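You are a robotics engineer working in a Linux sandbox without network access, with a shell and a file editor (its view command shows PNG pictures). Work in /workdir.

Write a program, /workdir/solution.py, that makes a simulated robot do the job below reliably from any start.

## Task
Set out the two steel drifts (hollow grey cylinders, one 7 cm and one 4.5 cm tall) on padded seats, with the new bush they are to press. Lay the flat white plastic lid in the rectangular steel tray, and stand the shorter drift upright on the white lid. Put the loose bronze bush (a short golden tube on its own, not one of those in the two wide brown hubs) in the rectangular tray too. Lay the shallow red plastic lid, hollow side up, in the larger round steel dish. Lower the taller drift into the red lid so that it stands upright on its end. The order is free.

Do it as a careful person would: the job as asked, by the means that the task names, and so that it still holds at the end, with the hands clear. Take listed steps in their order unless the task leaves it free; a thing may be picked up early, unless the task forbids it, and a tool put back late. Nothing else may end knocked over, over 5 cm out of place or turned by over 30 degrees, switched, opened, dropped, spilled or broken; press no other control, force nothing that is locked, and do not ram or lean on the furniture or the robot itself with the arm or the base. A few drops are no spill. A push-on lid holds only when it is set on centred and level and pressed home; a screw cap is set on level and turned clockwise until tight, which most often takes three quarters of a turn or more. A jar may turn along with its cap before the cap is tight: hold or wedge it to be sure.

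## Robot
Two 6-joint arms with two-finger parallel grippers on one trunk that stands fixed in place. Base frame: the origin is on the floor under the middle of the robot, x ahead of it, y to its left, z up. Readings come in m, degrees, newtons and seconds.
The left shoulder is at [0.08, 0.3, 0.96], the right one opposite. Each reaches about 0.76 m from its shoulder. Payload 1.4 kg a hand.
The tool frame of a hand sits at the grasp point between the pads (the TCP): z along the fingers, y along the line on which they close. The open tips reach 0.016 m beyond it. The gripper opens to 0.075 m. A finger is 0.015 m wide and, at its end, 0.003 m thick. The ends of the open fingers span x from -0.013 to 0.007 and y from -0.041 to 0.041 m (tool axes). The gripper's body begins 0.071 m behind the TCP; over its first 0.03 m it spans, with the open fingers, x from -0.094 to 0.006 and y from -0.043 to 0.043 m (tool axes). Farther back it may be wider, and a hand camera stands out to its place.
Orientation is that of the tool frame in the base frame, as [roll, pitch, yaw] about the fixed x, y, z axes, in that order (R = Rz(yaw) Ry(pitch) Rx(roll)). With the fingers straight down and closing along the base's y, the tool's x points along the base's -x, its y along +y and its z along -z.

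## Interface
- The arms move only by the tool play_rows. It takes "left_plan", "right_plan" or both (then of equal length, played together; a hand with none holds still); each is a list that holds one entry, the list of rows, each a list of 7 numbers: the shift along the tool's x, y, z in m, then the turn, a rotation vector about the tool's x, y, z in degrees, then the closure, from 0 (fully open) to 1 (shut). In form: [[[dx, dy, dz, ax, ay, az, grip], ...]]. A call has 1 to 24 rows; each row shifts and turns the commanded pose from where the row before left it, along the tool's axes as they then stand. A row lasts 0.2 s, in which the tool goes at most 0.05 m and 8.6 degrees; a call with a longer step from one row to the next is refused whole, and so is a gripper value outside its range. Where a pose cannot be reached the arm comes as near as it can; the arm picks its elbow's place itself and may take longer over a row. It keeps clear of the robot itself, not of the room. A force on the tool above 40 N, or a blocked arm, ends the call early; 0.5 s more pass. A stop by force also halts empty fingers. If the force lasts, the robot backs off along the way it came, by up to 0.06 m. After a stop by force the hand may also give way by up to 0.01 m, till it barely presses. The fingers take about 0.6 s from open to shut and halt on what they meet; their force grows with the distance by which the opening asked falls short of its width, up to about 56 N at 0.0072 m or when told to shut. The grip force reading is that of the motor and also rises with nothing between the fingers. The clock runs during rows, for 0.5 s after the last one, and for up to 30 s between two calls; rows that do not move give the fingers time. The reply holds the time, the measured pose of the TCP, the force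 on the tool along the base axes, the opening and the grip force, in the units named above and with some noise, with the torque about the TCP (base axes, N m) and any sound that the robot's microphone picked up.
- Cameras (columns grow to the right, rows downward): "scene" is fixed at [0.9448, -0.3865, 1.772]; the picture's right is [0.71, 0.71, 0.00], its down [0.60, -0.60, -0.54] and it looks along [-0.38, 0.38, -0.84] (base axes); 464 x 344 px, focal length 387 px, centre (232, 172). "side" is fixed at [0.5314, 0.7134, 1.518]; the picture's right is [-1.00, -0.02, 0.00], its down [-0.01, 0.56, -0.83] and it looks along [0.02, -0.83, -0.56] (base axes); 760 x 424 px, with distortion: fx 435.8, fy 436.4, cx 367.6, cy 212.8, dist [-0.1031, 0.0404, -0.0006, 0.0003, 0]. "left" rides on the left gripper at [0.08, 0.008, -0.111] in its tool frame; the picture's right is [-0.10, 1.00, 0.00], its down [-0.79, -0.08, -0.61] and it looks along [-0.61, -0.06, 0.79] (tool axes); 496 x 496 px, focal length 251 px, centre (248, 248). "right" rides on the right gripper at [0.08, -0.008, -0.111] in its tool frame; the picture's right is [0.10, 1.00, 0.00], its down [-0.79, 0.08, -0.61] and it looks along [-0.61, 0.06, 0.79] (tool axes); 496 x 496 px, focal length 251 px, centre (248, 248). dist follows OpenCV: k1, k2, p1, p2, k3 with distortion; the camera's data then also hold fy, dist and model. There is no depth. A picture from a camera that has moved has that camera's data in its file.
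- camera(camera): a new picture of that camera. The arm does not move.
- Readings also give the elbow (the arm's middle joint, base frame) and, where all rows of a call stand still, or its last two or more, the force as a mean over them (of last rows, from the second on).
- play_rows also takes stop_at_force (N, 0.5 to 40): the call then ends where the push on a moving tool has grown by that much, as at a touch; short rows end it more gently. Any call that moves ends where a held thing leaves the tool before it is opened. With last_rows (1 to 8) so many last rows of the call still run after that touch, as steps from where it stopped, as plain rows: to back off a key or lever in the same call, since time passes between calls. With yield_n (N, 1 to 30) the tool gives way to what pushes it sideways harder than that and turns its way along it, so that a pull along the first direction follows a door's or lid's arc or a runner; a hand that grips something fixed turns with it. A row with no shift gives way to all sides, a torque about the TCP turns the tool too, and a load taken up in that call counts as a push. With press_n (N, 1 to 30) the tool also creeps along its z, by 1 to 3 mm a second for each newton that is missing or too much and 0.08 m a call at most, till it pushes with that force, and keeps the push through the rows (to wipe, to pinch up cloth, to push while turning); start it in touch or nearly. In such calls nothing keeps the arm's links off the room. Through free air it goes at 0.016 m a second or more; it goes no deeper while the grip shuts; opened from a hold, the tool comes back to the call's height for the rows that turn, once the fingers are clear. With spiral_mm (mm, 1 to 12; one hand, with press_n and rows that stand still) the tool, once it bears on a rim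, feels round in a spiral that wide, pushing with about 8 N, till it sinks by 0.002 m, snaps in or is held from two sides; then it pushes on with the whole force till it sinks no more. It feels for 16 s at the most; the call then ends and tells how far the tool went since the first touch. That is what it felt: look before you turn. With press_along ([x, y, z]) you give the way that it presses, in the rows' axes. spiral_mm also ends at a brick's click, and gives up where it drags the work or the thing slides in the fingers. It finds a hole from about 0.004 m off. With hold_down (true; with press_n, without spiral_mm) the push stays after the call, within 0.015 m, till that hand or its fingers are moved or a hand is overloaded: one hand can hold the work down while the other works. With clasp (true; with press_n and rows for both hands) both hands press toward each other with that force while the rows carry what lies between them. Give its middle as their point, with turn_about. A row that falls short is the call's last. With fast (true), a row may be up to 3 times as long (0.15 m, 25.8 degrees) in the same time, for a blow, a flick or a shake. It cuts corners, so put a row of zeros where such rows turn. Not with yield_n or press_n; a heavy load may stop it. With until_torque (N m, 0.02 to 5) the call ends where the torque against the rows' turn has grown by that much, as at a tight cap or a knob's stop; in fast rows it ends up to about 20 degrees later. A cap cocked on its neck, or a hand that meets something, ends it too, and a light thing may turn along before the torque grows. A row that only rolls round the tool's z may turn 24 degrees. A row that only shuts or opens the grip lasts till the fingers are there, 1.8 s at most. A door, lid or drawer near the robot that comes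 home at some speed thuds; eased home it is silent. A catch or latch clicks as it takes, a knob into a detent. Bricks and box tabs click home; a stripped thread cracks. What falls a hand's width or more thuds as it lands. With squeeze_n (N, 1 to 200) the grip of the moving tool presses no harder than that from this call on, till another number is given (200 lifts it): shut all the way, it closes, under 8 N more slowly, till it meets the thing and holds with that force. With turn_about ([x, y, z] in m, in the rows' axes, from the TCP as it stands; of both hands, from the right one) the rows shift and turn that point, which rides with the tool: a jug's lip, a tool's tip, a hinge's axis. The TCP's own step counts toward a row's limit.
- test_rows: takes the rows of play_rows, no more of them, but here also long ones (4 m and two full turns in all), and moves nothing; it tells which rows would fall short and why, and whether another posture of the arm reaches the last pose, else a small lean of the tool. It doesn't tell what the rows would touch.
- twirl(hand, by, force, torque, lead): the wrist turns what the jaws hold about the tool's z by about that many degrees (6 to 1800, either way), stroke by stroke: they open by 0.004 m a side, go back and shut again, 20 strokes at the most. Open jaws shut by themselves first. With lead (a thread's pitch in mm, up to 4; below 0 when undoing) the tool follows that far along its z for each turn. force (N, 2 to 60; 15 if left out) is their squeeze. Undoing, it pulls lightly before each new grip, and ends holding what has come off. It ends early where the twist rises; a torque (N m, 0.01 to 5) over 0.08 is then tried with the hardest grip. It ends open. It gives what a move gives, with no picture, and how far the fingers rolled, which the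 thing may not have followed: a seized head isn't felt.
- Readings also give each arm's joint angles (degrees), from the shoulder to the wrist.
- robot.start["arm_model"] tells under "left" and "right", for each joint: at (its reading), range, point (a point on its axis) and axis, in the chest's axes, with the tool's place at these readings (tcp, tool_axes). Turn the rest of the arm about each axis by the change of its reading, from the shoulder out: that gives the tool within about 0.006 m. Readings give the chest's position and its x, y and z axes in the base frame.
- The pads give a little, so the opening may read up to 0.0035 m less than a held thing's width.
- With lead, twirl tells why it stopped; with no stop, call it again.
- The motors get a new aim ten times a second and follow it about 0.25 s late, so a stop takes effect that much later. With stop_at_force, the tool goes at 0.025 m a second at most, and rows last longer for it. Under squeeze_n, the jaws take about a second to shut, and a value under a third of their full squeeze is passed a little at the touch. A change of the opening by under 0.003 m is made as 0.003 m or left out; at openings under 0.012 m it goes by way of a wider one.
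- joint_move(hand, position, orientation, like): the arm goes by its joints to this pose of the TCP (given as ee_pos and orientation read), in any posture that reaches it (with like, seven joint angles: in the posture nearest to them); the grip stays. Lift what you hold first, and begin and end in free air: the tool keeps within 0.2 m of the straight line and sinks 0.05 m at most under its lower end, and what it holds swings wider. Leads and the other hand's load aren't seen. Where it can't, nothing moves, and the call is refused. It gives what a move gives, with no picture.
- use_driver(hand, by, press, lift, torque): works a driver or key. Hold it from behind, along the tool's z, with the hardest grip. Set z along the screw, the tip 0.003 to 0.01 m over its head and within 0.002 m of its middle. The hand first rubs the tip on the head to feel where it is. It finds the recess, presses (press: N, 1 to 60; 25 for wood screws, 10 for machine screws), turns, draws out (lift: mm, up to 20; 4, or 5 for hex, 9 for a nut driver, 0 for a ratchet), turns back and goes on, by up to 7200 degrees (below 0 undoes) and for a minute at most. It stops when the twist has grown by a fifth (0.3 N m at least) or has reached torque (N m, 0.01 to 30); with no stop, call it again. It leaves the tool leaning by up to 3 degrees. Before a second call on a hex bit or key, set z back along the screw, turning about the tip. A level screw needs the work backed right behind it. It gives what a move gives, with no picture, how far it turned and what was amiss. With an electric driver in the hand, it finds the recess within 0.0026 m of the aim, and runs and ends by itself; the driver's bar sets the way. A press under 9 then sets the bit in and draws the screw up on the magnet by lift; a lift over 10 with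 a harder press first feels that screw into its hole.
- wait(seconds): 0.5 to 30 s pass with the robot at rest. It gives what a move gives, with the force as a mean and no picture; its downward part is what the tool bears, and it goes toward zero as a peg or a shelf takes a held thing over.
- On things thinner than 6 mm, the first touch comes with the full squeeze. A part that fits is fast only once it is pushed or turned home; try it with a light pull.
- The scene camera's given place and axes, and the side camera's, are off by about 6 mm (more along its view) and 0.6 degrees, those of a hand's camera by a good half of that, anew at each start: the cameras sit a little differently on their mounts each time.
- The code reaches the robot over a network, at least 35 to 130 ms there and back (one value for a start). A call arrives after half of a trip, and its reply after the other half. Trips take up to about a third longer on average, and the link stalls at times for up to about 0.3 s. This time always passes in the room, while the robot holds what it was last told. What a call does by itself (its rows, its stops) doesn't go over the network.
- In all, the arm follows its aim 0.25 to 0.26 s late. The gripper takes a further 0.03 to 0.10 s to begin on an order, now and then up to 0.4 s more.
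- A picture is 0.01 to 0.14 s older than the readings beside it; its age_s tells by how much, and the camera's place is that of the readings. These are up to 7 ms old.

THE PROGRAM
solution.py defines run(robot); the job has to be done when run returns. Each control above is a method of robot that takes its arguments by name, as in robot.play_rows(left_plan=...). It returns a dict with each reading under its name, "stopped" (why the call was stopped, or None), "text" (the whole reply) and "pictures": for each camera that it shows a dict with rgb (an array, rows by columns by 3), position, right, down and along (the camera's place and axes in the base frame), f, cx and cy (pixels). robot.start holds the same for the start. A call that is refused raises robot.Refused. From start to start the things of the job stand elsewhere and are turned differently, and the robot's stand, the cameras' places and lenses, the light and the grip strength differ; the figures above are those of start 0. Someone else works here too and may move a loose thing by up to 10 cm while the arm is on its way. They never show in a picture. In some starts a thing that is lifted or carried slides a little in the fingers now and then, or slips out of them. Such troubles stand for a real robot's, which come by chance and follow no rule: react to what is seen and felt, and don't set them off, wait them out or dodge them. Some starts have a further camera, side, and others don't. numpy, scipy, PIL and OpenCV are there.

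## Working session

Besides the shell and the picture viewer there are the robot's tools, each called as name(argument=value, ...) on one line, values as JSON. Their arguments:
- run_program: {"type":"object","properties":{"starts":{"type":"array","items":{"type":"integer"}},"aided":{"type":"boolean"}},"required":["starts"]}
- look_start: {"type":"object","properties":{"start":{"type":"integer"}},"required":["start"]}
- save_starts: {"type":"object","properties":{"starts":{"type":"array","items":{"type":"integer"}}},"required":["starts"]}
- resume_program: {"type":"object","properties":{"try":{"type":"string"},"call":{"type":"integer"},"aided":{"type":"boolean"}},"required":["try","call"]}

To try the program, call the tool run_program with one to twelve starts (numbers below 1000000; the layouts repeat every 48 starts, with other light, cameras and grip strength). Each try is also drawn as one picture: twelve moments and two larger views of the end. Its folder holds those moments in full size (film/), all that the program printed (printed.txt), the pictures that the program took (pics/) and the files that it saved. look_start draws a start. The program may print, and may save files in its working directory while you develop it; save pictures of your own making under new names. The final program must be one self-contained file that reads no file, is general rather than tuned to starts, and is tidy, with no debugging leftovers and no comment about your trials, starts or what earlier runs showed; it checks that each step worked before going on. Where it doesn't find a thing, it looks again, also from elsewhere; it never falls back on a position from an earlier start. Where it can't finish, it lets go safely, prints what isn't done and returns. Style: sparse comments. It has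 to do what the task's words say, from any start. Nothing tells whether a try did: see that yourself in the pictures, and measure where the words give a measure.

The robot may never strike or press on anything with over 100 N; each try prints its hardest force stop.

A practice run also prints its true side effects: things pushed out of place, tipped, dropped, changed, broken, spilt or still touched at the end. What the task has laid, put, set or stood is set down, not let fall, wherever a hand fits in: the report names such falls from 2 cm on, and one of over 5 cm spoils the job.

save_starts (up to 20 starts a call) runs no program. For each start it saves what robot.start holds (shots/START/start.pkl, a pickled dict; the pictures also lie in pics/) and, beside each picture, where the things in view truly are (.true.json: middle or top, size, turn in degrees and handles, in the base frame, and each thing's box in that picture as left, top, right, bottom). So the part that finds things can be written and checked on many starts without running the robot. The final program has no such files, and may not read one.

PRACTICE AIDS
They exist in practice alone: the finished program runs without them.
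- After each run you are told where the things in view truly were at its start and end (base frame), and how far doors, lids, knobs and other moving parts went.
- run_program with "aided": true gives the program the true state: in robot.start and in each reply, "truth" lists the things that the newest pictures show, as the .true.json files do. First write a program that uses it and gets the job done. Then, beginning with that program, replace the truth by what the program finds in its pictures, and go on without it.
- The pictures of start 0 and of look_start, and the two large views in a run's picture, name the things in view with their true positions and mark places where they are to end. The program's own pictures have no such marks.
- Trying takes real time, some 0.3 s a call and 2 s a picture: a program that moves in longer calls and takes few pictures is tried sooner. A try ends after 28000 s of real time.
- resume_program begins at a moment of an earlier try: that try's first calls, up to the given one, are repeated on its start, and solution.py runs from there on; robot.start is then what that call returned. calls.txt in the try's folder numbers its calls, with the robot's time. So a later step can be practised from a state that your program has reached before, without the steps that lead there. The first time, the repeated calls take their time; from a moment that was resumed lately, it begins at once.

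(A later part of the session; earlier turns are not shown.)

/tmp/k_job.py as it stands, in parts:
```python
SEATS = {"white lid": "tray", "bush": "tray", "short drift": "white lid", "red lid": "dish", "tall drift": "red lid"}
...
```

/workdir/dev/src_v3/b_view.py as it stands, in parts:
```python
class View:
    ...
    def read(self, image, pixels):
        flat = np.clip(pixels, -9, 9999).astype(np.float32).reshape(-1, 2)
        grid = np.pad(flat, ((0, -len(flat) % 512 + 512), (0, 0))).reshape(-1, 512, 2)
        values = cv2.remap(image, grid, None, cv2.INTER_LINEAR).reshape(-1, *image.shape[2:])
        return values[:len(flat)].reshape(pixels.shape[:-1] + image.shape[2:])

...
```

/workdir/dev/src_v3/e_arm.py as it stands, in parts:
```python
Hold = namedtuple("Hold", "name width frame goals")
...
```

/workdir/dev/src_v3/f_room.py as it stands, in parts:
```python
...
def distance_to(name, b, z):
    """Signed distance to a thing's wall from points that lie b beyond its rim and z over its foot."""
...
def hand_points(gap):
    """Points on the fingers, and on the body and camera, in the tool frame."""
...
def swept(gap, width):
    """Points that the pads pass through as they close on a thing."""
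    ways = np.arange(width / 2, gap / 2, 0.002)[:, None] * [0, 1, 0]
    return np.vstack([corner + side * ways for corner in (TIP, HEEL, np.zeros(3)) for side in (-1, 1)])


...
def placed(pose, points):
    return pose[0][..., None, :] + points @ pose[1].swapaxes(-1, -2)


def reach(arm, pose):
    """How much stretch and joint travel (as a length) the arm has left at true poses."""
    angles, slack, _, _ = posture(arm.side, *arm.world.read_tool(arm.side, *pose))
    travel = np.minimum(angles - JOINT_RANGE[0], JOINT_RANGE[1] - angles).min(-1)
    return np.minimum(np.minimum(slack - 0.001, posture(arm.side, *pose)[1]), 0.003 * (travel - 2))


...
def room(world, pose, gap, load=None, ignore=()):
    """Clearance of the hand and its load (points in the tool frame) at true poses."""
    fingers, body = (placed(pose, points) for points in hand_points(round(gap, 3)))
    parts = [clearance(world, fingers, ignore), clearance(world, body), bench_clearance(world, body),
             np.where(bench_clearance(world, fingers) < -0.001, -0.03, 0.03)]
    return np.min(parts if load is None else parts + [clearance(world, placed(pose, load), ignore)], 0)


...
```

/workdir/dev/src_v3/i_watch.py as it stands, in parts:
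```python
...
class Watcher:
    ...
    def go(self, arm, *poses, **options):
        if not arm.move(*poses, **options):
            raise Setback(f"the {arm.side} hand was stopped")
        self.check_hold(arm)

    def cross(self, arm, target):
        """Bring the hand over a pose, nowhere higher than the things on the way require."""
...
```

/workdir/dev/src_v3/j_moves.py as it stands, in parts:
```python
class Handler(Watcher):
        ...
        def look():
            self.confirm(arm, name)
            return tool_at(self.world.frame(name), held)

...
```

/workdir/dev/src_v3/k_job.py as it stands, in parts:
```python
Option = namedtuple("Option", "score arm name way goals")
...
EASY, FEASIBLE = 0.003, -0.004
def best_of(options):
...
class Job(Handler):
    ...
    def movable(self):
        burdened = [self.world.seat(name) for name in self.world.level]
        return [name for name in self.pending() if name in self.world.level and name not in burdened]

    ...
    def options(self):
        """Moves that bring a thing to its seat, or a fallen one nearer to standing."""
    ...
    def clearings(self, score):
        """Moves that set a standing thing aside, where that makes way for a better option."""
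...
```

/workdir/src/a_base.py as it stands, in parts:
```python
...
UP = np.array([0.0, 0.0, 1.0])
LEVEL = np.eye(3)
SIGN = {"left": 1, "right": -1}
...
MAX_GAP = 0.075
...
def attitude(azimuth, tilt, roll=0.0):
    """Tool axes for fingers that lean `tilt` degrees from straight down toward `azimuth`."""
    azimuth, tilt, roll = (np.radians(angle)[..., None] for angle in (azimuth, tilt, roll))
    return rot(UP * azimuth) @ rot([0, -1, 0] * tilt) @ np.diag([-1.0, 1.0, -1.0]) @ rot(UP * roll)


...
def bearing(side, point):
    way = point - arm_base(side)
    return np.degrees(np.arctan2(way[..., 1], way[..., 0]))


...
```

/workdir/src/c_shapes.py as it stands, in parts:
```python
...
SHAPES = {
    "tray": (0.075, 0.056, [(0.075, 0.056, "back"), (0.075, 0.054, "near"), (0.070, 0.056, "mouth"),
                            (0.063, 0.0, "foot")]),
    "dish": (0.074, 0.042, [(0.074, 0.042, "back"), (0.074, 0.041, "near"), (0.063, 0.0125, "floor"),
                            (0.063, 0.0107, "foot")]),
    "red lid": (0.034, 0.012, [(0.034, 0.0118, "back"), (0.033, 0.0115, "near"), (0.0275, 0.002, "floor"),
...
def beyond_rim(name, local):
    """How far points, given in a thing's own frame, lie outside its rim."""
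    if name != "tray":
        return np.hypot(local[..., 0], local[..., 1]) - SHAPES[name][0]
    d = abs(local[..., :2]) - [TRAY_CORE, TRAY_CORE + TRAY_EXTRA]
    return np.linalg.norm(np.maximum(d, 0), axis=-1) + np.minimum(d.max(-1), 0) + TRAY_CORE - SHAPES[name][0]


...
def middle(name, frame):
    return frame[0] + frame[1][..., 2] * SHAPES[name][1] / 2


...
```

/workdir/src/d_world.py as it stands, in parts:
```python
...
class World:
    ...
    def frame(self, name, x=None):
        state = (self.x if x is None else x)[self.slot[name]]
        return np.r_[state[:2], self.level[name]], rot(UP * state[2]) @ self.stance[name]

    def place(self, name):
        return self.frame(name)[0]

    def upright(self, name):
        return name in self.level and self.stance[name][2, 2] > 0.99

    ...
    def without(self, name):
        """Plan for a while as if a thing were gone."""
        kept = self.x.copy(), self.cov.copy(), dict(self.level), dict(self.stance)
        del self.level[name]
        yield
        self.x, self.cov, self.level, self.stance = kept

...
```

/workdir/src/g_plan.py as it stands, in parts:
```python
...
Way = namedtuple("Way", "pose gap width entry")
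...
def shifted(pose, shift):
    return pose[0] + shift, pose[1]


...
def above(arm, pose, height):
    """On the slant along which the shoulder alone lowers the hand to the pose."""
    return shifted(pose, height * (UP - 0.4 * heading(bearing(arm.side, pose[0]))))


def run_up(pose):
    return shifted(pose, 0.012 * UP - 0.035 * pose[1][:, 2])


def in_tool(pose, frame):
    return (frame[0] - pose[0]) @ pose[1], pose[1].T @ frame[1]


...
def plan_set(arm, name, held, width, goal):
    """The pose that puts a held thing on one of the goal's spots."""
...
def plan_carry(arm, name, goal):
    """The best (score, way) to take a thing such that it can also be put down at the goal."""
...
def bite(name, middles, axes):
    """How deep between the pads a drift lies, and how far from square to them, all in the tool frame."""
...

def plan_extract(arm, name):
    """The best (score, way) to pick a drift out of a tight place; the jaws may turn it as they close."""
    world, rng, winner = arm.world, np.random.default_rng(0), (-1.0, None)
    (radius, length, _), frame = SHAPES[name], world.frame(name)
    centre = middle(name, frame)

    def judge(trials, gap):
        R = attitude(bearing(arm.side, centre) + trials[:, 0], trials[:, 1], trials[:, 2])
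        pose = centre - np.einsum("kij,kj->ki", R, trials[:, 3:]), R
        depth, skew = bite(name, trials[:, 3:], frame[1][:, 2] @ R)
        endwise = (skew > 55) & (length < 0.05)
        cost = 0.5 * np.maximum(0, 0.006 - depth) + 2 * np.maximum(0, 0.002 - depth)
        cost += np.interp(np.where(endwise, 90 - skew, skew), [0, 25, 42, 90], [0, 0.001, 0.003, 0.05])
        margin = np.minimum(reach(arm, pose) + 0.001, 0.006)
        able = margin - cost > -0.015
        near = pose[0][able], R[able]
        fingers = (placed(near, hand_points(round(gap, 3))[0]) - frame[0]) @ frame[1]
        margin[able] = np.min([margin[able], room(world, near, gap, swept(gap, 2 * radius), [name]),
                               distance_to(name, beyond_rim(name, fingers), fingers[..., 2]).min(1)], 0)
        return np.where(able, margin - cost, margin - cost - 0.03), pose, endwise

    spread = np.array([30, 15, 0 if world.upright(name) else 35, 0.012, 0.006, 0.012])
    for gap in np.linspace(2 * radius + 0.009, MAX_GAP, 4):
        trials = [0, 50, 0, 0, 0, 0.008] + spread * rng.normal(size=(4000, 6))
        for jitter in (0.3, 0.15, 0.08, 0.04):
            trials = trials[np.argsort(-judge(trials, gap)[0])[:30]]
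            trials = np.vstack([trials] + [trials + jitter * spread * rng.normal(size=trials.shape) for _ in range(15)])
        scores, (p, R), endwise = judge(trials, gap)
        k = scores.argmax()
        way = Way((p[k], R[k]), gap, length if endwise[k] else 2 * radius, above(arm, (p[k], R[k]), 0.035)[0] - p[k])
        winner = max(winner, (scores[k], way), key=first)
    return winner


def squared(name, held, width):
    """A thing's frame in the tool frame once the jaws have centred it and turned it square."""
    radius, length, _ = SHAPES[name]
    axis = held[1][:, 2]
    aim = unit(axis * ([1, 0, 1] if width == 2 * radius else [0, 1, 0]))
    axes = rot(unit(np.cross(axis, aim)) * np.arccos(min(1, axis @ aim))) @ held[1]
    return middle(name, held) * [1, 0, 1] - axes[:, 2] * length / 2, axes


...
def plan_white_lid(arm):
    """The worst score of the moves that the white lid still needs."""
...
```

```bash
cd /workdir; cat src/j_moves.py src/k_job.py; cat dev/mk.sh; cat dev/e10.py dev/e11.py dev/e12.py
```

```text
class Handler(Watcher):
    """The single moves: taking, carrying and setting down."""

    def descend(self, arm, pose, heights):
        """Come down toward a pose in steps, each of which mends the error of the last."""
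        for height in heights:
            if arm.pose()[0][2] - pose[0][2] > height:
                self.go(arm, above(arm, pose, height), step=0.006)

    def bear_down(self, arm, pose, give):
        """Lower the hand from about this pose until something holds it up by `give`."""
        for depth in np.arange(give - 0.002, give + 0.016, 0.003):
            if not arm.push(shifted(pose, -depth * UP), step=0.004) or arm.read()[0][2] - arm.goal[0][2] > give:
                return

    def grasp(self, arm, name, width, squeeze, goals):
        arm.set_gap(0, squeeze_n=squeeze)
        origin, axes = in_tool(arm.pose(), self.world.frame(name))
        del self.world.level[name]
        arm.holds = Hold(name, width, (origin - middle(name, (origin, axes)) * [0, 1, 0], axes), goals)
        self.check_hold(arm)

    def release(self, arm, gap, spot, axes):
        name, arm.holds = arm.holds.name, None
        arm.set_gap(gap)
        self.dropped.discard(name)
        self.world.assume(name, resting(self.world, name, spot, axes), axes, 0.005)
        if self.world.seat(name):
            self.world.loosen(self.world.seat(name), 0.003)

    def take(self, arm, name, way, goals):
        held = in_tool(way.pose, self.world.frame(name))

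        def look():
            self.confirm(arm, name)
            return tool_at(self.world.frame(name), held)

        arm.set_gap(way.gap, squeeze_n=200)
        self.cross(arm, shifted(run_up(way.pose), 0.04 * UP))
        pose = look()
        self.cross(arm, run_up(pose))
        self.go(arm, run_up(pose), step=0.015, tolerance=0.002)
        pose = look()
        if room(self.world, pose, way.gap, swept(way.gap, way.width), [name]) < -0.008:
            raise Setback(f"no room to take the {name}")
        self.go(arm, shifted(pose, 0.003 * UP), step=0.01, tolerance=0.0015)
        self.go(arm, pose, step=0.01)
        self.grasp(arm, name, way.width, GRIPS[name].squeeze, goals)
        self.go(arm, raised(arm, pose, pose[0][2] + 0.02), step=0.006, tolerance=0.004)
        self.watch(arm)

    def bring(self, arm):
        """Carry what the hand holds over the first of its goals that has room; return that goal and the final pose."""
        name, width, held, goals = arm.holds

        def plan():
            for make in goals:
                goal = make(arm, name)
                score, pose = plan_lay(arm, held, goal) if name == "white lid" else plan_set(arm, name, held, width, goal)
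                self.note("plan", name, make.__name__, score, pose)
                if score > -0.006:
                    return goal, pose
            raise Setback(f"no room to put the {name} down")

        self.cross(arm, above(arm, plan()[1], 0.03))
        self.confirm(arm, *CONTAINERS)
        goal, pose = plan()
        self.cross(arm, above(arm, pose, 0.03))
        return goal, pose

    def set_down(self, arm):
        name, width, held, _ = arm.holds
        goal, pose = self.bring(arm)
        self.descend(arm, pose, (0.03, 0.022))
        self.watch(arm)
        self.descend(arm, pose, (0.014, 0.008, 0.003))
        points = placed(pose, self.load(arm))
        if points[:, 2].min() - self.world.surface(points.mean(0), name) < 0.003:
            self.bear_down(arm, pose, 0.012 if "drift" in name else 0.005)
        else:
            self.go(arm, pose, step=0.005)
        self.check_hold(arm)
        x, y, z = pose[1] @ held[1][:, 2]
        axes = LEVEL if abs(z) > 0.7 else tipped(np.degrees(np.arctan2(y, x)), 90)
        self.release(arm, leaving(name, width, goal), placed(arm.pose(), self.load(arm)).mean(0), axes)
        self.go(arm, pose, run_up(pose), overhead(arm, run_up(pose)), step=0.01)
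        self.watch(arm)

    def draw_to_edge(self, arm):
        """Hook the white lid from behind and draw it until it overhangs the bench."""
        arm.set_gap(HOOK_GAP, squeeze_n=200)
        self.cross(arm, shifted(plan_hook(arm)[1], 0.06 * UP))
        self.confirm(arm, "white lid")
        score, pose = plan_hook(arm)
        if score < -0.002:
            raise Setback("no room to draw the white lid to the edge")
        lid = self.world.place("white lid")
        self.cross(arm, shifted(pose, 0.02 * UP))
        self.go(arm, shifted(pose, 0.02 * UP), step=0.015, tolerance=0.002)
        self.confirm(arm, "white lid")
        pose = shifted(pose, self.world.place("white lid") - lid)
        self.go(arm, shifted(pose, 0.008 * UP), step=0.005, tolerance=0.002)
        self.bear_down(arm, pose, 0.005)
        pressed, back, drawn = self.world.true_tool(arm.side, *arm.goal), -forward(pose), 0.0
        for _ in range(4):
            p, R = arm.pose()
            lid = p + R @ TIP + hook_lead(tilt_of(R)) * back
            left = (self.world.past_edge(lid) - LID_INSET - 0.002) / -back[0]
            if left < 0.002:
                break
            drawn += left
            arm.push(shifted(pressed, drawn * back))
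        arm.push((p - 0.004 * back + 0.003 * UP, R))
        self.go(arm, (p - 0.008 * back + 0.03 * UP, R), step=0.01)
        self.world.assume("white lid", np.r_[lid[:2], BENCH], LEVEL, 0.005)
        self.cross(arm, (lid * [1, 1, 0] - 0.07 * heading(0) + (BENCH + 0.08) * UP, attitude(0, 50)))
        self.confirm(arm, "white lid")

    def pinch(self, arm, goals):
        """Take the white lid by its overhang."""
        score, pose = plan_pinch(arm)
        self.note("pinch", score, pose)
        if score < 0:
            raise Setback("no room to pinch the white lid")
        arm.set_gap(PINCH_GAP, squeeze_n=200)
        self.cross(arm, shifted(backed(pose), 0.05 * UP))
        self.confirm(arm, "white lid")
        R = pose[1]
        pose = pinching(self.world, np.degrees(np.arctan2(R[1, 2], R[0, 2])), tilt_of(R), 90 * np.sign(R[2, 1]))
        self.go(arm, backed(pose), step=0.015, tolerance=0.003)
        self.go(arm, pose, step=0.008, tolerance=0.002)
        self.grasp(arm, "white lid", SHAPES["white lid"][1], 40, goals)
        arm.holds = arm.holds._replace(frame=pinched(np.sign(R[2, 1]), arm.holds.frame[0][2]))
        self.go(arm, shifted(pose, 0.035 * UP), step=0.008)

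    def lay(self, arm):
        """Rest the white lid's far edge and let it slip off the lower finger."""
        _, pose = self.bring(arm)
        self.descend(arm, pose, (0.03, 0.018, 0.008))
        self.bear_down(arm, pose, 0.004)
        self.check_hold(arm)
        p, R = arm.pose()
        self.release(arm, SLIP_GAP, p + R @ arm.holds.frame[0] + LID_RADIUS * (R[:, 2] - forward((p, R))), LEVEL)
        self.go(arm, slid_out((p, R)), step=0.003)
        self.go(arm, overhead(arm, slid_out((p, R))), step=0.015)
        self.watch(arm)


Option = namedtuple("Option", "score arm name way goals")
NO_OPTION = Option(-1.0, None, None, None, ())
EASY, FEASIBLE = 0.003, -0.004


def best_of(options):
    best = NO_OPTION
    for option in options:
        best = max(best, option, key=first)
        if best.score > EASY:
            break
    return best


class Job(Handler):
    """Picks the next move from what the cameras show, until everything is on its seat."""

    def __init__(self, robot):
        super().__init__(robot)
        self.detours = Counter()

    def pending(self):
        return [name for name in SEATS if not self.seated(name)]

    def seated(self, name):
        if name not in self.world.level or name in self.dropped or not (name == "bush" or self.world.upright(name)):
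            return False
        return name in CONTAINERS or self.world.seat(name) == SEATS[name] and self.seated(SEATS[name])

    def movable(self):
        burdened = [self.world.seat(name) for name in self.world.level]
        return [name for name in self.pending() if name in self.world.level and name not in burdened]

    def goals(self, name):
        """Where a thing may be put, the most useful place first."""
        return (seat_goal,) * self.seated(SEATS[name]) + (aside_goal,) + (turning_goal,) * ("drift" in name)

    def carries(self, name, goal):
        """Each hand's best way to bring a thing to a goal."""
        goals = self.goals(name)
        y = np.mean([self.world.place(n)[1] for n in [name] + [SEATS[name]] * (goal is seat_goal)])
        for arm in sorted(self.arms.values(), key=lambda a: -SIGN[a.side] * y):
            score, way = (plan_white_lid(arm), None) if name == "white lid" else plan_carry(arm, name, goal(arm, name))
            yield Option(score, arm, name, way, goals[goals.index(goal):])

    def options(self):
        """Moves that bring a thing to its seat, or a fallen one nearer to standing."""
        for name in self.movable():
            upright, goals = self.world.upright(name), self.goals(name)
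            if seat_goal in goals and (name != "white lid" or upright and not self.world.seat(name)):
                yield from self.carries(name, seat_goal)
            if not upright and name != "white lid" and self.detours[name] < 4:
                for goal, price in ((aside_goal, 0.004), (turning_goal, 0.007)):
                    if goal in goals:
                        yield from (option._replace(score=min(option.score, max(FEASIBLE / 2, option.score - price)))
                                    for option in self.carries(name, goal))

    def clearings(self, score):
        """Moves that set a standing thing aside, where that makes way for a better option."""
        for name in self.movable():
            if name != "white lid" and self.world.upright(name) and self.detours[name] < 2:
                option = best_of(self.carries(name, aside_goal))
                if option.score > score:
                    spot = aside_goal(option.arm, name).spots[0][1]
                    with self.world.without(name):
                        self.world.assume(name, spot, LEVEL, 0.001)
                        after = best_of(self.options()).score
                    yield option._replace(score=min(option.score, after - 0.003))

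    def next_move(self):
        for name in [name for name in SEATS if name in self.dropped]:
            self.dropped.discard(name)
            if not self.seated(name) or name in GRIPS and best_of(self.carries(name, seat_goal)).score > 0:
                self.dropped.add(name)
        best = best_of(self.options())
        return best if best.score > -0.0015 else best_of([best, *self.clearings(best.score)])

    def deliver(self, arm):
        name, _, _, goals = arm.holds
        arm.holds = arm.holds._replace(goals=[goal for goal in goals if goal in self.goals(name)])
        if name == "white lid":
            self.lay(arm)
        else:
            self.set_down(arm)

    def step(self):
        """Bring one thing nearer to its seat; false if there is no way to."""
        for arm in self.arms.values():
            if arm.holds:
                self.deliver(arm)
                return True
        score, arm, name, way, goals = self.next_move()
        self.note("OPTION", name, arm and arm.side, goals and goals[0].__name__, score, way and way.pose, way and way.gap, way and way.width)
        if score < FEASIBLE:
            return False
        if name != "white lid":
            self.take(arm, name, way, goals)
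        else:
            if self.world.past_edge(self.world.place(name)) > LID_READY:
                self.draw_to_edge(arm)
            if self.world.past_edge(self.world.place(name)) > LID_READY:
                raise Setback("the white lid does not overhang enough")
            self.pinch(arm, goals)
        self.detours[name] += goals[0] is not seat_goal
        self.deliver(arm)
        return True

    def recover(self):
        """Let go of what is not properly held and draw the hands away from the bench."""
        world = self.world
        for arm in self.arms.values():
            if arm.holds:
                arm.set_gap(0)
            if arm.holds and not self.holding(arm):
                name, place, arm.holds = arm.holds.name, arm.pose()[0], None
                arm.set_gap(min(MAX_GAP, arm.gap + 0.02), squeeze_n=200)
                self.dropped.add(name)
                world.lost_at[name] = place
                for other in world.level:
                    if np.linalg.norm((world.place(other) - place)[:2]) < 0.15:
                        world.loosen(other, 0.008)
            pose = arm.pose()
            if pose[0][2] < BENCH + 0.1:
                clear = above(arm, pose, 0.03) if arm.holds else run_up(pose)
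                arm.move(clear, overhead(arm, clear, self.load(arm)), step=0.01)

    def attempt(self, action):
        try:
            return action()
        except (Setback, self.robot.Refused) as setback:
            print(f"Setback: {setback}.")
            self.note("SETBACK", setback)
            self.recover()
            return True

    def advance(self, looks):
        """Look, then make one move; false if none was made."""
        self.survey(VANTAGES[looks % len(VANTAGES)])
        unsure = not self.world.edge or self.missing() and not looks
        return bool(self.pending()) and not unsure and self.step()

    def retire(self):
        for arm in self.arms.values():
            if arm.holds:
                arm.holds = arm.holds._replace(goals=[aside_goal, turning_goal])
                self.deliver(arm)
            self.cross(arm, self.home[arm.side])

    def work(self):
        self.attempt(self.rise)
        looks = 0
        for _ in range(40):
            looks = 0 if self.attempt(lambda: self.advance(looks)) else looks + 1
            if looks and not self.pending():
                return
            if looks > len(VANTAGES):
                break
        self.attempt(self.retire)


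def run(robot):
    job = Job(robot)
    job.work()
    for name in job.pending():
        print(f"Not done: the {name} is not on its seat, the {SEATS[name]}.")
#!/bin/bash
cd /workdir
cat src/[a-k]_*.py dev/tr.py dev/xl.py "$@" > solution.py
import builtins
def err(w,n):
    if n not in TRUTH or n not in w.level: return ''
    t=np.degrees(np.arccos(w.frame(n)[1][2,2].clip(-1,1))); T=TRUTH[n]
    return '(%.0f,%.0f)'%tuple((middle(n,w.frame(n))-T[3])[:2]*1e3)+('T%.0f/%s'%(t,T[2]) if t>5 or (T[2] or 0)>5 else '')
_watch=Watcher.watch
def watch(s,arm):
    o=_watch(s,arm); LOG[-1][2]['solo']=1; w=s.world; x=''
    if arm.holds and arm.holds.name in FRESH:
        n=arm.holds.name; p,R=arm.pose(); c=(TRUTH[n][3]-p)-R@(arm.holds.frame[0]+arm.holds.frame[1][:,2]*SHAPES[n][1]/2); x='held off %s tilt %s'%(np.round(c*1e3),TRUTH[n][2])
    say('   see',s.robot.n,' '.join('%s%.1f%s'%(k[:2],v,err(w,k)) for k,v in o.items()),'d',np.round((arm.pose()[0]-arm.read()[0])*1e3),x); return o
Watcher.watch=watch
_survey=Watcher.survey
def survey(s,v):
    _survey(s,v); w=s.world
    say('SURVEY',s.robot.n,' '.join('%s%.0f%s'%(k[:2],s.odds[k],err(w,k)) for k in w.level),'missing',[(k,TRUTH[k][3].tolist(),TRUTH[k][2]) for k in SHAPES if k not in w.level and k in TRUTH])
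Watcher.survey=survey
def run(robot):
    r=Spy(robot); j=Job(r); J.append(j)
    try: j.work()
    finally: r.dump()
    print('pending',j.pending())
# drop harness: DROPS = things that are let go once, at a random height/point of their carry
import zlib
_pr=Spy.play_rows; ST={}
def play_rows(s,**k):
    if 'rng' not in ST: ST['rng']=np.random.default_rng(zlib.crc32(s.start['pictures']['scene']['rgb'].tobytes())+SEED); ST['left']=list(DROPS)
    for side,a in J[0].arms.items():
        key=side+'_plan'
        if key in k and a.holds and a.holds.name in ST['left'] and ST.get('crossing') and len(k[key][0])>8:
            rows=k[key][0]; c=int(ST['rng'].uniform(*SHARE)*len(rows)); ST['left'].remove(a.holds.name)
            rows=[r[:6]+[0.0 if i>=c else r[6]] for i,r in enumerate(rows[:c+3])]+[[0.0]*7]*2
            r=_pr(s,**{key:[rows]}); r['stopped']='harness drop'; say('DROP',s.n,a.holds.name,np.round(r[side+'_ee_pos'],3))
            r[side+'_finger_gap']=0.0
            return r
    return _pr(s,**k)
Spy.play_rows=play_rows
_cross=Watcher.cross
def cross(s,arm,t):
    ST['crossing']=True
    try: _cross(s,arm,t)
    finally: ST['crossing']=False
Watcher.cross=cross
# with e11: a thing that the harness dropped is looked for once, then left alone
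SKIP=set(); _sv=Watcher.survey
def survey(s,v):
    _sv(s,v)
    for n in set(DROPS)-set(ST.get('left',DROPS)): SKIP.add(n); s.world.lost_at.pop(n,None); s.world.level.pop(n,None)
Watcher.survey=survey
_al=Watcher.at_large; Watcher.at_large=lambda s:[n for n in _al(s) if n not in SKIP]
_pe=Job.pending; Job.pending=lambda s:[n for n in _pe(s) if n not in SKIP]
```

```bash
cd /workdir; cat dev/xl.py dev/tr.py; for f in /tmp/par.sh /tmp/b1.py /tmp/b2.py /tmp/u14.py /tmp/t9.py /tmp/t10.py /tmp/cases.py dev/replay.py; do echo "=== $f"; cat $f; done; ls /tmp/cs | wc -l; ls /tmp/*.py
```

```text
import pickle
np.set_printoptions(precision=4, suppress=True, linewidth=200)
def say(*a): print(*a,file=open('out.txt','a'))
LOG=[]; TRUTH={}; MOVES=[]; J=[]; FRESH={}
class Spy:
    def __init__(s,robot): s.r=robot; s.start=robot.start; s.Refused=robot.Refused; s.rd={k:v for k,v in robot.start.items() if k not in('pictures','text','truth','arm_model')}; TRUTH.update(truths(robot.start.get('truth',[]))); s.n=0
    def camera(s,**k):
        r=s.r.camera(**k); s.n+=1; r['rd']=dict(s.rd); r.pop('text',0); FRESH.clear(); FRESH.update(truths(r.get('truth',[]))); TRUTH.update(FRESH)
        if J: w=J[0].world; r['state']=dict(x=w.x.copy(),cov=w.cov.copy(),level=dict(w.level),stance=dict(w.stance),lost_at=dict(w.lost_at),edge=dict(w.edge),poses={k:(a.pose(),a.gap) for k,a in J[0].arms.items()},holds={k:tuple(a.holds)[:3] if a.holds else None for k,a in J[0].arms.items()},last=dict(w.last_seen))
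        r['known']=dict(TRUTH); LOG.append((s.n,k['camera'],r)); return r
    def play_rows(s,**k):
        r=s.r.play_rows(**k); s.n+=1; s.rd={a:v for a,v in r.items() if a not in('pictures','text','truth')}
        if r['stopped']: say('   STOP',s.n,r['stopped'][:140])
        x=[l for l in r['text'].split('\n') if not l.startswith(('left','right','chest','time','stop','truth')) and l.strip()]
        if x: say('   TEXT',s.n,str(x)[:200])
        return r
    def test_rows(s,**k): s.n+=1; return s.r.test_rows(**k)
    def dump(s): pickle.dump((s.start,LOG,MOVES),open('log.pkl','wb'))
_play=Arm.play
def play(s,poses,**o):
    ok=_play(s,poses,**o); MOVES.append((s.robot.n,s.side,s.command,s.goal,s.read(),s.pose(),s.reply[s.side+'_force'],s.gap)); return ok
Arm.play=play
def brief(x):
    if isinstance(x,tuple) and len(x)==2 and np.shape(x[1])==(3,3): return '%s az%.0f t%.0f'%(np.round(x[0],3),np.degrees(np.arctan2(x[1][1,2],x[1][0,2])),tilt_of(x[1]))
    if isinstance(x,float): return '%.4f'%x
    return x
def note(s,*a): say('#%d'%s.robot.n,*map(brief,a))
Watcher.note=note
def show(a,tag=''):
    p,R=a.pose(); q,Q=a.read(); L=a.reply
    say(f"  {tag} #{a.robot.n} {a.side[0]}",p,'t%.1f'%tilt_of(R),'err',np.round((q-a.goal[0])*1e3),'F',np.round(L[a.side+'_force']),'gap',a.gap,L[a.side+'_finger_force'],'slack %.0f/%.0f'%(posture(a.side,q,Q)[1]*1e3,posture(a.side,p,R)[1]*1e3))
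def wrap(cls,name):
    f=getattr(cls,name)
    def g(s,arm,*a,**k):
        try: return f(s,arm,*a,**k)
        finally: show(arm,name)
    setattr(cls,name,g)
for n in ('grasp','release','bear_down'): wrap(Handler,n)
def truths(T):
    out={}
    for t in T:
        if t['name']=='steel parts tray' and 'top' in t and 'tray' not in out: out['tray']=(np.r_[t['top'][:2],.9],np.radians((t.get('yaw',0)+180)%180-90),0,np.array(t['top']))
        if 'centre' not in t or 'size' not in t: continue
        n={'tub lid':'white lid','red lid':'red lid','spare bronze bush':'bush','steel parts dish':'dish','steel parts tray':'tray'}.get(t['name'])
        if t['name']=='bush drift': n='tall drift' if max(t['size'])>0.06 else 'short drift'
        if n: out[n]=(np.r_[t['centre'][:2],t['foot_top_z'][0]],np.radians((t.get('yaw',0)+180)%180-90) if n=='tray' else 0.0,t.get('tilt'),np.array(t['centre']))
    return out
=== /tmp/par.sh
#!/bin/bash
export OMP_NUM_THREADS=1; cd /workdir; f=$1; shift
python3 $f 0 "$@" > /tmp/o0.txt 2>&1 & python3 $f 1 "$@" > /tmp/o1.txt 2>&1; wait; cat /tmp/o0.txt /tmp/o1.txt | sort
=== /tmp/b1.py
# detection benchmark over the saved drop cases
exec(open('/workdir/dev/replay.py').read())
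TP=pickle.load(open('/tmp/true_poses.pkl','rb'))
_s=search; F={}
def search(w,views,name):
    r=_s(w,views,name); F.setdefault(name[:2],[]).append(' '.join('%.0f:%d,%d'%(f[0],*f[2])+('*' if np.linalg.norm((f[1]-TT[name][3])[:2])<.016 else '') for f in w.finds[:3])); return r
def load(key,side=False):
    data=pickle.load(open(f'/tmp/cs/{key}.pkl','rb')); w,views,T=replay('',int(key.split('_')[-1]),side=side,data=data)
    w.backdrop={c:View(c,r['pictures'][c]).smooth for _,c,r in data[2] if c in w.fixed}
    for p in w.lost_at.values():
        for o in w.level:
            if np.linalg.norm((w.place(o)-p)[:2])<.15: w.loosen(o,.008)
    for k in SHAPES:
        if k not in w.level and k not in w.lost_at: w.lost_at[k]=T[k][3].copy()
    return w,views,T
if sys.argv[0].endswith('b1.py'):
  keys=sorted(os.path.basename(f)[:-4] for f in glob.glob('/tmp/cs/*.pkl')); keys=sys.argv[2:] or keys
  for key in keys[int(sys.argv[1])::2]:
    w,views,TT=load(key); F.clear(); t0=time.time(); lost=list(w.lost_at)
    odds=take_stock(w,views,list(SHAPES)); ref=np.median([(middle(k,w.frame(k))-TT[k][3])[:2] for k in w.level],0); s=''
    pickle.dump(w,open(f'/tmp/cs/{key}.w','wb'))
    for k in SHAPES:
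        if k not in w.level: s+=' MISS-%s'%k[:2]; continue
        d=middle(k,w.frame(k))-TT[k][3]; e=np.linalg.norm(d[:2]-ref)*1e3; tl=np.degrees(np.arccos(w.frame(k)[1][2,2].clip(-1,1))); tt=TT[k][2] or 0
        if k=='bush': tt=min(tt,180-tt)
        bad=e>6 or abs(tl-tt)>8 or abs(d[2])>.0045 and k!="tray"
        if bad or k in lost: s+=' %s%s(%.0f e%.0f z%.0f t%.0f/%d)'%('BAD-'*int(bad),k[:2],odds[k],e,d[2]*1e3,tl,tt)
    print(key,'%.0fs'%(time.time()-t0),s,F if 'BAD' in s or 'MISS' in s else '',flush=True)
=== /tmp/b2.py
# planning benchmark on the worlds found by b1
exec(open('/tmp/t10.py').read().split("if __name__")[0])
KEYS='021_23_225 021_25_307 021_27_279 021_29_261 025_35_200 026_0_213 026_12_198 026_14_197 026_2_211 026_36_210 026_6_129 026_8_195 026_9_169 021_23_123 021_27_125 021_29_140 026_12_127 026_14_125 026_20_127 026_36_141 026_8_125'.split()
def world(key):
    v=pickle.load(open(f'/tmp/cs/{key}.w','rb')); w.level={}; w.x=v.x.copy(); w.cov=v.cov.copy(); w.level=dict(v.level); w.stance=dict(v.stance); w.edge=v.edge
    T=pickle.load(open(f'/tmp/cs/{key}.pkl','rb'))[1][-1][2]['known']; off=(w.place('dish')-T['dish'][0])*[1,1,0]
    nm='tall drift' if KEYS.index(key)<13 else 'short drift'; tr,di=w.place('tray'),w.place('dish')
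    if nm=='tall drift':
        r=T['red lid'][3]+off if np.linalg.norm((T['red lid'][3]-di)[:2])<.05 else None
        if r is not None: w.assume('red lid',resting(w,'red lid',r,LEVEL),LEVEL,.001)
        else: w.assume('red lid',np.array([tr[0]-.1,.33,BENCH]),LEVEL,.001)
        for k,p in (('white lid',tr+[.012,.027,0]),('bush',tr+[-.01,-.045,0]),('short drift',tr+[.01,.027,0])): w.assume(k,resting(w,k,p.copy(),LEVEL),LEVEL,.001)
    else:
        for k in ('red lid','tall drift'): w.assume(k,resting(w,k,di.copy(),LEVEL),LEVEL,.001)
    j.detours.clear(); j.dropped={nm}; return nm
_nm=j.next_move
def nm_():
    o=_nm(); j.dropped.discard(o.name); return o
j.next_move=nm_
if sys.argv[0].endswith('b2.py'):
  for key in (sys.argv[2:] or KEYS)[int(sys.argv[1])::2]:
    t0=time.time(); nm=world(key); f=w.frame(nm); c=middle(nm,f); a=f[1][:,2]; s='%s %s az%d t%d'%(nm[:2],np.round(c-w.place(('tray','dish')[nm[0]=='t']),3)[:2],np.degrees(np.arctan2(a[1],a[0])),np.degrees(np.arccos(a[2].clip(-1,1)))); x=w.place('tray')[0]
    out,ok=sim(); print(key,'OK ' if ok else 'BAD','%.2f'%x,s,' | '.join(out),'%.0fs'%(time.time()-t0),flush=True)
=== /tmp/u14.py
exec(open('/tmp/b2.py').read().split("if sys.argv[0].endswith('b2")[0])
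for key in (sys.argv[2:] or KEYS)[int(sys.argv[1])::2]:
    t0=time.time(); nm=world(key); f=w.frame(nm); c=middle(nm,f); a=f[1][:,2]; s='%s %s az%d t%d'%(nm[:2],np.round(c-w.place(('tray','dish')[nm[0]=='t']),3)[:2],np.degrees(np.arctan2(a[1],a[0])),np.degrees(np.arccos(a[2].clip(-1,1)))); x=w.place('tray')[0]; o=''
    for pull in (0,.04):
        con=('tray','dish')[nm[0]=='t']; mv=-pull*heading(bearing(('right','left')[nm[0]=='t'],w.place(con)))
        for k in [k for k in w.level if np.linalg.norm((w.place(k)-w.place(con))[:2])<.1]: w.x[w.slot[k]][:2]+=mv[:2]
        f=w.frame(nm); sc,way,arm=max(((*plan_extract(arm,nm),arm) for arm in A.values()),key=first); h=in_tool(way.pose,f); d,sk=bite(nm,middle(nm,h)[None],h[1][None,:,2])
        o+=' | %s %.1f gap%.0f t%.0f roll%.0f skew%.0f bite%.1f sl%.0f'%(arm.side[0],sc*1e3,way.gap*1e3,tilt_of(way.pose[1]),posture(arm.side,*way.pose)[0][5],sk[0],d[0]*1e3,reach(arm,way.pose)*1e3)
    print(key,'%.2f'%x,s,o,'%.0fs'%(time.time()-t0),flush=True)
=== /tmp/t9.py
exec(open('/tmp/syn.py').read())
j=Job(Stub(st)); w=j.world; A=j.arms
for s in eval(sys.argv[1]):
    T=layout(s); out=[]; t0=time.time(); j.detours.clear()
    for _ in range(9):
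        if not j.pending(): break
        o=j.next_move()
        if o.score<FEASIBLE: out.append('STUCK %.1f'%(o.score*1e3)); break
        n=o.name; g=o.goals[0](o.arm,n)
        if n=='white lid': spot,ax=min(g.spots,key=first)[1],LEVEL; e=''
        else:
            held=in_tool(o.way.pose,w.frame(n))
            with w.without(n): s2,p=plan_set(o.arm,n,held,o.way.width,o.goals[0](o.arm,n))
            spot=placed(p,load_points(n,held)).mean(0); ax=LEVEL; e='/%d'%round(tilt_of(o.way.pose[1]))+('g' if o.way.gap-o.way.width<GRIPS[n].take-.001 else '')
        w.assume(n,resting(w,n,spot,ax),ax,.0005); j.detours[n]+=o.goals[0] is not seat_goal
        out.append('%s%s%s %.1f%s'%(n[:2],o.arm.side[0].upper(),'' if o.goals[0] is seat_goal else '*',o.score*1e3,e))
    print('%2d'%s,T['tray'][0][:2],' | '.join(out),'%.0fs'%(time.time()-t0),flush=True)
=== /tmp/t10.py
exec(open('/tmp/syn.py').read())
j=Job(Stub(st)); w=j.world; A=j.arms
def sim(maxn=6):
    out=[]
    for _ in range(maxn):
        if not j.pending(): return out,True
        o=j.next_move()
        if o.score<FEASIBLE: out.append('STUCK %.1f'%(o.score*1e3)); return out,False
        n=o.name; g=o.goals[0](o.arm,n)
        if n=='white lid': spot,ax=min(g.spots,key=first)[1],LEVEL; e=''
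        else:
            held=in_tool(o.way.pose,w.frame(n))
            with w.without(n): s2,p=plan_set(o.arm,n,held,o.way.width,o.goals[0](o.arm,n))
            spot=placed(p,load_points(n,held)).mean(0); x,y,z=p[1]@held[1][:,2]; ax=LEVEL if abs(z)>.7 else tipped(np.degrees(np.arctan2(y,x)),90)
            e='/psi%d t%d'%(round(tilt_of(held[1].T)),round(tilt_of(o.way.pose[1])))+(' ends' if o.way.width>2*SHAPES[n][0] else '')+(' g' if o.way.gap-o.way.width<.015 else '')
        w.assume(n,resting(w,n,spot,ax),ax,.0005); j.detours[n]+=o.goals[0] is not seat_goal
        out.append('%s%s %s %.1f%s'%(n[:2],o.arm.side[0].upper(),o.goals[0].__name__[:4],o.score*1e3,e))
    return out,False
if __name__=='__main__':
  for s in eval(sys.argv[1]):
    rng=np.random.default_rng(s); T=layout(s); t0=time.time(); j.detours.clear(); n=('short drift','tall drift')[s%2]; home=w.place(n)
    tr,di=w.place('tray'),w.place('dish')
    for k,p in (('white lid',tr+[.012,.027,0]),('bush',tr+[-.01,-.045,0]),('short drift',tr+[.01,.027,0]),('red lid',di),('tall drift',di)):
        if k!=n: w.assume(k,resting(w,k,p.copy(),LEVEL),LEVEL,.001)
    del w.level[n]
    while True:
        ax=tipped(rng.uniform(0,360),90); end=w.place(SEATS[n]); sp=home+(end-home)*rng.uniform(0,1)+rng.normal(size=3)*.025
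        o=resting(w,n,sp,ax); pts=o+np.vstack([body_points(n),body_points(n)*[1,1,0]+[0,0,SHAPES[n][1]/2]])@ax.T
        if clearance(w,pts+.0015*UP)>0 and w.past_edge(sp)>.015 and (sys.argv[2]=='in')==(w.surface(sp,n)>BENCH): break
    w.assume(n,o,ax,.001); F=(np.degrees(np.arctan2(-ax[1,2],-ax[0,2])))
    out,ok=sim()
    print('%2d'%s,'OK ' if ok else 'BAD',n[:2],tr[:2],np.round(sp[:2],2),'F%d'%F,' | '.join(out),'%.0fs'%(time.time()-t0),flush=True)
=== /tmp/cases.py
exec(open('/workdir/dev/replay.py').read())
import re
for d in sorted(glob.glob('runs/'+sys.argv[1]+'_start*')):
    if not os.path.exists(d+'/out.txt'): continue
    t=open(d+'/out.txt').read(); ms=list(re.finditer(r'(?:DROP \d+ (\w+ ?\w*) \[|STOP \d+ .*left the tool).*?SURVEY (\d+)',t,re.S))
    if not ms: continue
    try: data=pickle.load(open(d+'/log.pkl','rb'))
    except Exception as e: print(d,'ERR'); continue
    for m in ms:
        n=int(m[2]); st,LOG,M=data; k=[i for i,l in enumerate(LOG) if l[0]==n][0]
        if not LOG[k][2]['state'].get('lost_at'): continue
        prev=int(re.findall(r'SURVEY (\d+)',t[:m.start()])[0]); j=[i for i,l in enumerate(LOG) if l[0]==prev][0]
        pickle.dump((st,LOG[max(0,k-14):k+1],[LOG[j-1],LOG[j],LOG[j+1]]),open('/tmp/cs/%s_%s_%d.pkl'%(d[5:8],d.split('start')[1],n),'wb'))
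=== dev/replay.py
# replay(d, n): world state and the 3-4 views of the survey that ended at call n
exec(open('/workdir/dev/load.py').read())
np.set_printoptions(precision=3,suppress=True,linewidth=200)
def replay(d,n,side=True,data=None):
    st,LOG,M=data or pickle.load(open(d+'/log.pkl','rb')); w=World(st)
    k=[i for i,l in enumerate(LOG) if l[0]==n][0]; j=k-len(w.fixed); i=j
    while i>0 and LOG[i-1][1] in SIGN and not LOG[i-1][2].get('solo'): i-=1
    grp=LOG[max(i,j-1) if 'stance' not in LOG[k][2]['state'] else i:k+1]; S=grp[-1][2]['state']
    w.x,w.cov,w.level,w.last_seen=S['x'].copy(),S['cov'].copy(),dict(S['level']),dict(S['last'])
    w.stance=dict(S.get('stance') or {n:LEVEL for n in SHAPES}); w.lost_at=dict(S.get('lost_at',{})); w.edge=dict(S.get('edge',{}))
    views=[]; T=dict(grp[-1][2]['known'])
    for _,cam,r in grp[-len(w.fixed):]+grp[:-len(w.fixed)]:
        if cam=='side' and not side: continue
        v=View(cam,r['pictures'][cam])
        if cam in SIGN: w.mask_hand(v,r['rd'][cam+'_finger_gap'])
        views.append(v)
    if not side: w.fixed=['scene']
    if not w.edge: w.edge={'left':(0,T['tray'][0][0]-.195)}
    for nm in w.level: w.loosen(nm,.002)
    return w,views,T
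136
/tmp/a_base.py
/tmp/al.py
/tmp/b1.py
/tmp/b2.py
/tmp/b_view.py
/tmp/c_shapes.py
/tmp/cases.py
/tmp/d_world.py
/tmp/e_arm.py
/tmp/f_room.py
/tmp/feat.py
/tmp/g.py
/tmp/g_plan.py
/tmp/h_find.py
/tmp/i_watch.py
/tmp/j_moves.py
/tmp/k_job.py
/tmp/mine.py
/tmp/mine2.py
/tmp/mine3.py
/tmp/p.py
/tmp/rl.py
/tmp/sag.py
/tmp/slide.py
/tmp/slip.py
/tmp/syn.py
/tmp/t1.py
/tmp/t10.py
/tmp/t11.py
/tmp/t2.py
/tmp/t3.py
/tmp/t4.py
/tmp/t5.py
/tmp/t6.py
/tmp/t7.py
/tmp/t8.py
/tmp/t9.py
/tmp/train.py
/tmp/train2.py
/tmp/train3.py
/tmp/u1.py
/tmp/u10.py
/tmp/u11.py
/tmp/u12.py
/tmp/u13.py
/tmp/u14.py
/tmp/u2.py
/tmp/u3.py
/tmp/u4.py
/tmp/u5.py
/tmp/u6.py
/tmp/u7.py
/tmp/u8.py
/tmp/u9.py
/tmp/v1.py
/tmp/v2.py
/tmp/v3.py
/tmp/v4.py
/tmp/v5.py
/tmp/v6.py
/tmp/v7.py
/tmp/v8.py
/tmp/v9.py
/tmp/views.py
```

```bash
cd /workdir; python3 - <<'EOF'
import re
p='src/g_plan.py'; s=open(p).read()
old=s[s.index('def plan_extract'):s.index('def squared')]
new='''def plan_extract(arm, name):
    """The best (score, way) to pick a drift out of a tight place; the jaws may turn it as they close."""
    world, rng, winner = arm.world, np.random.default_rng(0), (-1.0, None)
    (radius, length, _), frame = SHAPES[name], world.frame(name)
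    centre = middle(name, frame)
    slant = above(arm, (centre, LEVEL), 0.035)[0] - centre

    def judge(trials, gap):
        R = attitude(bearing(arm.side, centre) + trials[:, 0], trials[:, 1], trials[:, 2])
        p, entry = centre - np.einsum("kij,kj->ki", R, trials[:, 3:]), slant - R[..., 1] * (slant @ R)[:, 1:2]
        depth, skew = bite(name, trials[:, 3:], frame[1][:, 2] @ R)
        endwise = (skew > 55) & (length < 0.05)
        cost = 0.5 * np.maximum(0, 0.006 - depth) + 2 * np.maximum(0, 0.002 - depth)
        cost += np.interp(np.where(endwise, 90 - skew, skew), [0, 25, 42, 90], [0, 0.001, 0.003, 0.05])
        score = np.minimum(reach(arm, (p, R)) + 0.001, 0.006) - cost
        for share in (0, 0.3, 0.6):
            able = score > max(-0.015, np.sort(score)[-200] if share else -1)
            pose = (p + share * entry)[able], R[able]
            fingers = (placed(pose, hand_points(round(gap, 3))[0]) - frame[0]) @ frame[1]
            margin = np.minimum(room(world, pose, gap, None if share else swept(gap, 2 * radius), [name]),
                                distance_to(name, beyond_rim(name, fingers), fingers[..., 2]).min(1))
            score[able] = np.minimum(score[able], margin - cost[able])
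            score[~able] -= 0.03
        k = score.argmax()
        return score, Way((p[k], R[k]), gap, length if endwise[k] else 2 * radius, entry[k])

    spread = np.array([30, 15, 0 if world.upright(name) else 35, 0.012, 0.006, 0.012])
    for gap in np.linspace(2 * radius + 0.009, MAX_GAP, 4):
        trials = [0, 50, 0, 0, 0, 0.008] + spread * rng.normal(size=(4000, 6))
        for jitter in (0.3, 0.15, 0.08, 0.04):
            trials = trials[np.argsort(-judge(trials, gap)[0])[:30]]
            trials = np.vstack([trials] + [trials + jitter * spread * rng.normal(size=trials.shape) for _ in range(15)])
        scores, way = judge(trials, gap)
        winner = max(winner, (scores.max(), way), key=first)
    return winner


'''
s=s.replace(old,new); open(p,'w').write(s)

p='src/j_moves.py'; s=open(p).read()
s=s.replace('''        origin, axes = in_tool(arm.pose(), self.world.frame(name))
        del self.world.level[name]
        arm.holds = Hold(name, width, (origin - middle(name, (origin, axes)) * [0, 1, 0], axes), goals)
''','''        arm.holds = Hold(name, width, squared(name, in_tool(arm.pose(), self.world.frame(name)), width), goals)
        del self.world.level[name]
''')
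s=s.replace('''        self.cross(arm, shifted(run_up(way.pose), 0.04 * UP))
        pose = look()
        self.cross(arm, run_up(pose))
        self.go(arm, run_up(pose), step=0.015, tolerance=0.002)
''','''        self.cross(arm, shifted(way.pose, way.entry + 0.04 * UP))
        pose = look()
        self.cross(arm, shifted(pose, way.entry))
        self.go(arm, shifted(pose, way.entry), step=0.015, tolerance=0.002)
''')
open(p,'w').write(s)

p='src/k_job.py'; s=open(p).read()
s=s.replace('''    def carries(self, name, goal):
        """Each hand's best way to bring a thing to a goal."""
        goals = self.goals(name)
        y = np.mean([self.world.place(n)[1] for n in [name] + [SEATS[name]] * (goal is seat_goal)])
        for arm in sorted(self.arms.values(), key=lambda a: -SIGN[a.side] * y):
            score, way = (plan_white_lid(arm), None) if name == "white lid" else plan_carry(arm, name, goal(arm, name))
            yield Option(score, arm, name, way, goals[goals.index(goal):])
''','''    def nearest_first(self, *names):
        return sorted(self.arms.values(), key=lambda arm: -SIGN[arm.side] * sum(self.world.place(name)[1] for name in names))

    def carries(self, name, goal):
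        """Each hand's best way to bring a thing to a goal."""
        goals = self.goals(name)
        for arm in self.nearest_first(name, SEATS[name] if goal is seat_goal else name):
            score, way = (plan_white_lid(arm), None) if name == "white lid" else plan_carry(arm, name, goal(arm, name))
            yield Option(score, arm, name, way, goals[goals.index(goal):])

    def extractions(self):
        """Moves that get a drift out of a tight place, to wherever the hold then allows."""
        for name in [name for name in self.movable() if "drift" in name and self.detours[name] < 4]:
            for arm in self.nearest_first(name):
                score, way = plan_extract(arm, name)
                loose = in_tool(way.pose, self.world.frame(name))
                held = squared(name, loose, way.width)
                goals = self.goals(name) if held[1][:, 2] @ loose[1][:, 2] > 0.995 else (turning_goal,)
                with self.world.without(name):
                    there = max(plan_set(arm, name, held, way.width, goal(arm, name))[0] for goal in goals)
                yield Option(min(score, there), arm, name, way, goals)
''')
s=s.replace('''        best = best_of(self.options())
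        return best if best.score > -0.0015 else best_of([best, *self.clearings(best.score)])
''','''        best = best_of(self.options())
        if best.score < TIGHT:
            best = best_of([best, *self.clearings(best.score)])
        return best if best.score > TIGHT else best_of([best, *self.extractions()])
''').replace("EASY, FEASIBLE = 0.003, -0.004","EASY, TIGHT, FEASIBLE = 0.003, -0.0015, -0.004")
open(p,'w').write(s)

p='/tmp/t10.py'; s=open(p).read()
s=s.replace("""            held=in_tool(o.way.pose,w.frame(n))
            with w.without(n): s2,p=plan_set(o.arm,n,held,o.way.width,o.goals[0](o.arm,n))
""","""            h0=in_tool(o.way.pose,w.frame(n)); held=squared(n,h0,o.way.width); sk=np.degrees(np.arccos(min(1,h0[1][:,2]@held[1][:,2])))
            for G in o.goals:
                with w.without(n): s2,p=plan_set(o.arm,n,held,o.way.width,G(o.arm,n))
                if s2>-.006: break
            o=o._replace(goals=(G,))
""").replace("+(' g' if","+(' sk%d'%sk if sk>1 else '')+(' g' if")
open(p,'w').write(s)
EOF
cat /tmp/syn.py; cat dev/load.py; grep -n "def squared" -A8 src/g_plan.py
```

```text
exec(open('/workdir/dev/load.py').read())
np.set_printoptions(precision=3,suppress=True,linewidth=200)
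st=start(0); w=World(st); A={s:Arm(Stub(st),w,s) for s in SIGN}
def layout(s):
    T=true_things(s); w.level={}
    for n,t in T.items(): w.assume(n,t[0],rot(UP*t[1]),.0005)
    w.edge={'left':(0,T['tray'][0][0]-.195)}; return T
def br(p): return 'None' if p is None else '%s az%.0f t%.0f'%(np.round(p[0],3),np.degrees(np.arctan2(p[1][1,2],p[1][0,2])),tilt_of(p[1]))
import glob,pickle,json,time,sys,os
for f in sorted(glob.glob('/workdir/src/*.py')): exec(compile(open(f).read(),f,'exec'))
exec(open('/workdir/dev/tr.py').read())
def overlay(w,view,k=1,names=None):
    im=cv2.resize(view.rgb[:,:,::-1],None,fx=k,fy=k,interpolation=cv2.INTER_CUBIC)
    for n in names or w.level:
        for u in w.edges(view,n,w.x)[1]: cv2.circle(im,tuple(np.int32((u+.5)*k)),1,(0,255,0),-1)
    return im
def save(ims,cols,f='/workdir/dev/m.png'):
    ims=list(ims); h=max(i.shape[0] for i in ims); w=max(i.shape[1] for i in ims)
    ims=[cv2.copyMakeBorder(i,0,h-i.shape[0],0,w-i.shape[1],0) for i in ims]
    while len(ims)%cols: ims.append(np.zeros_like(ims[0]))
    cv2.imwrite(f,np.vstack([np.hstack(ims[i:i+cols]) for i in range(0,len(ims),cols)]))
def start(s): return pickle.load(open(f'/workdir/shots/{s}/start.pkl','rb'))
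def true_things(s):
    T={}
    for f in glob.glob(f'/workdir/shots/{s}/pics/*.true.json'): T.update(truths(json.load(open(f))['things']))
    return T
class Stub:
    def __init__(s,st): s.start=st
265:def squared(name, held, width):
266-    """A thing's frame in the tool frame once the jaws have centred it and turned it square."""
267-    radius, length, _ = SHAPES[name]
268-    axis = held[1][:, 2]
269-    aim = unit(axis * ([1, 0, 1] if width == 2 * radius else [0, 1, 0]))
270-    axes = rot(unit(np.cross(axis, aim)) * np.arccos(min(1, axis @ aim))) @ held[1]
271-    return middle(name, held) * [1, 0, 1] - axes[:, 2] * length / 2, axes
272-
273-
```

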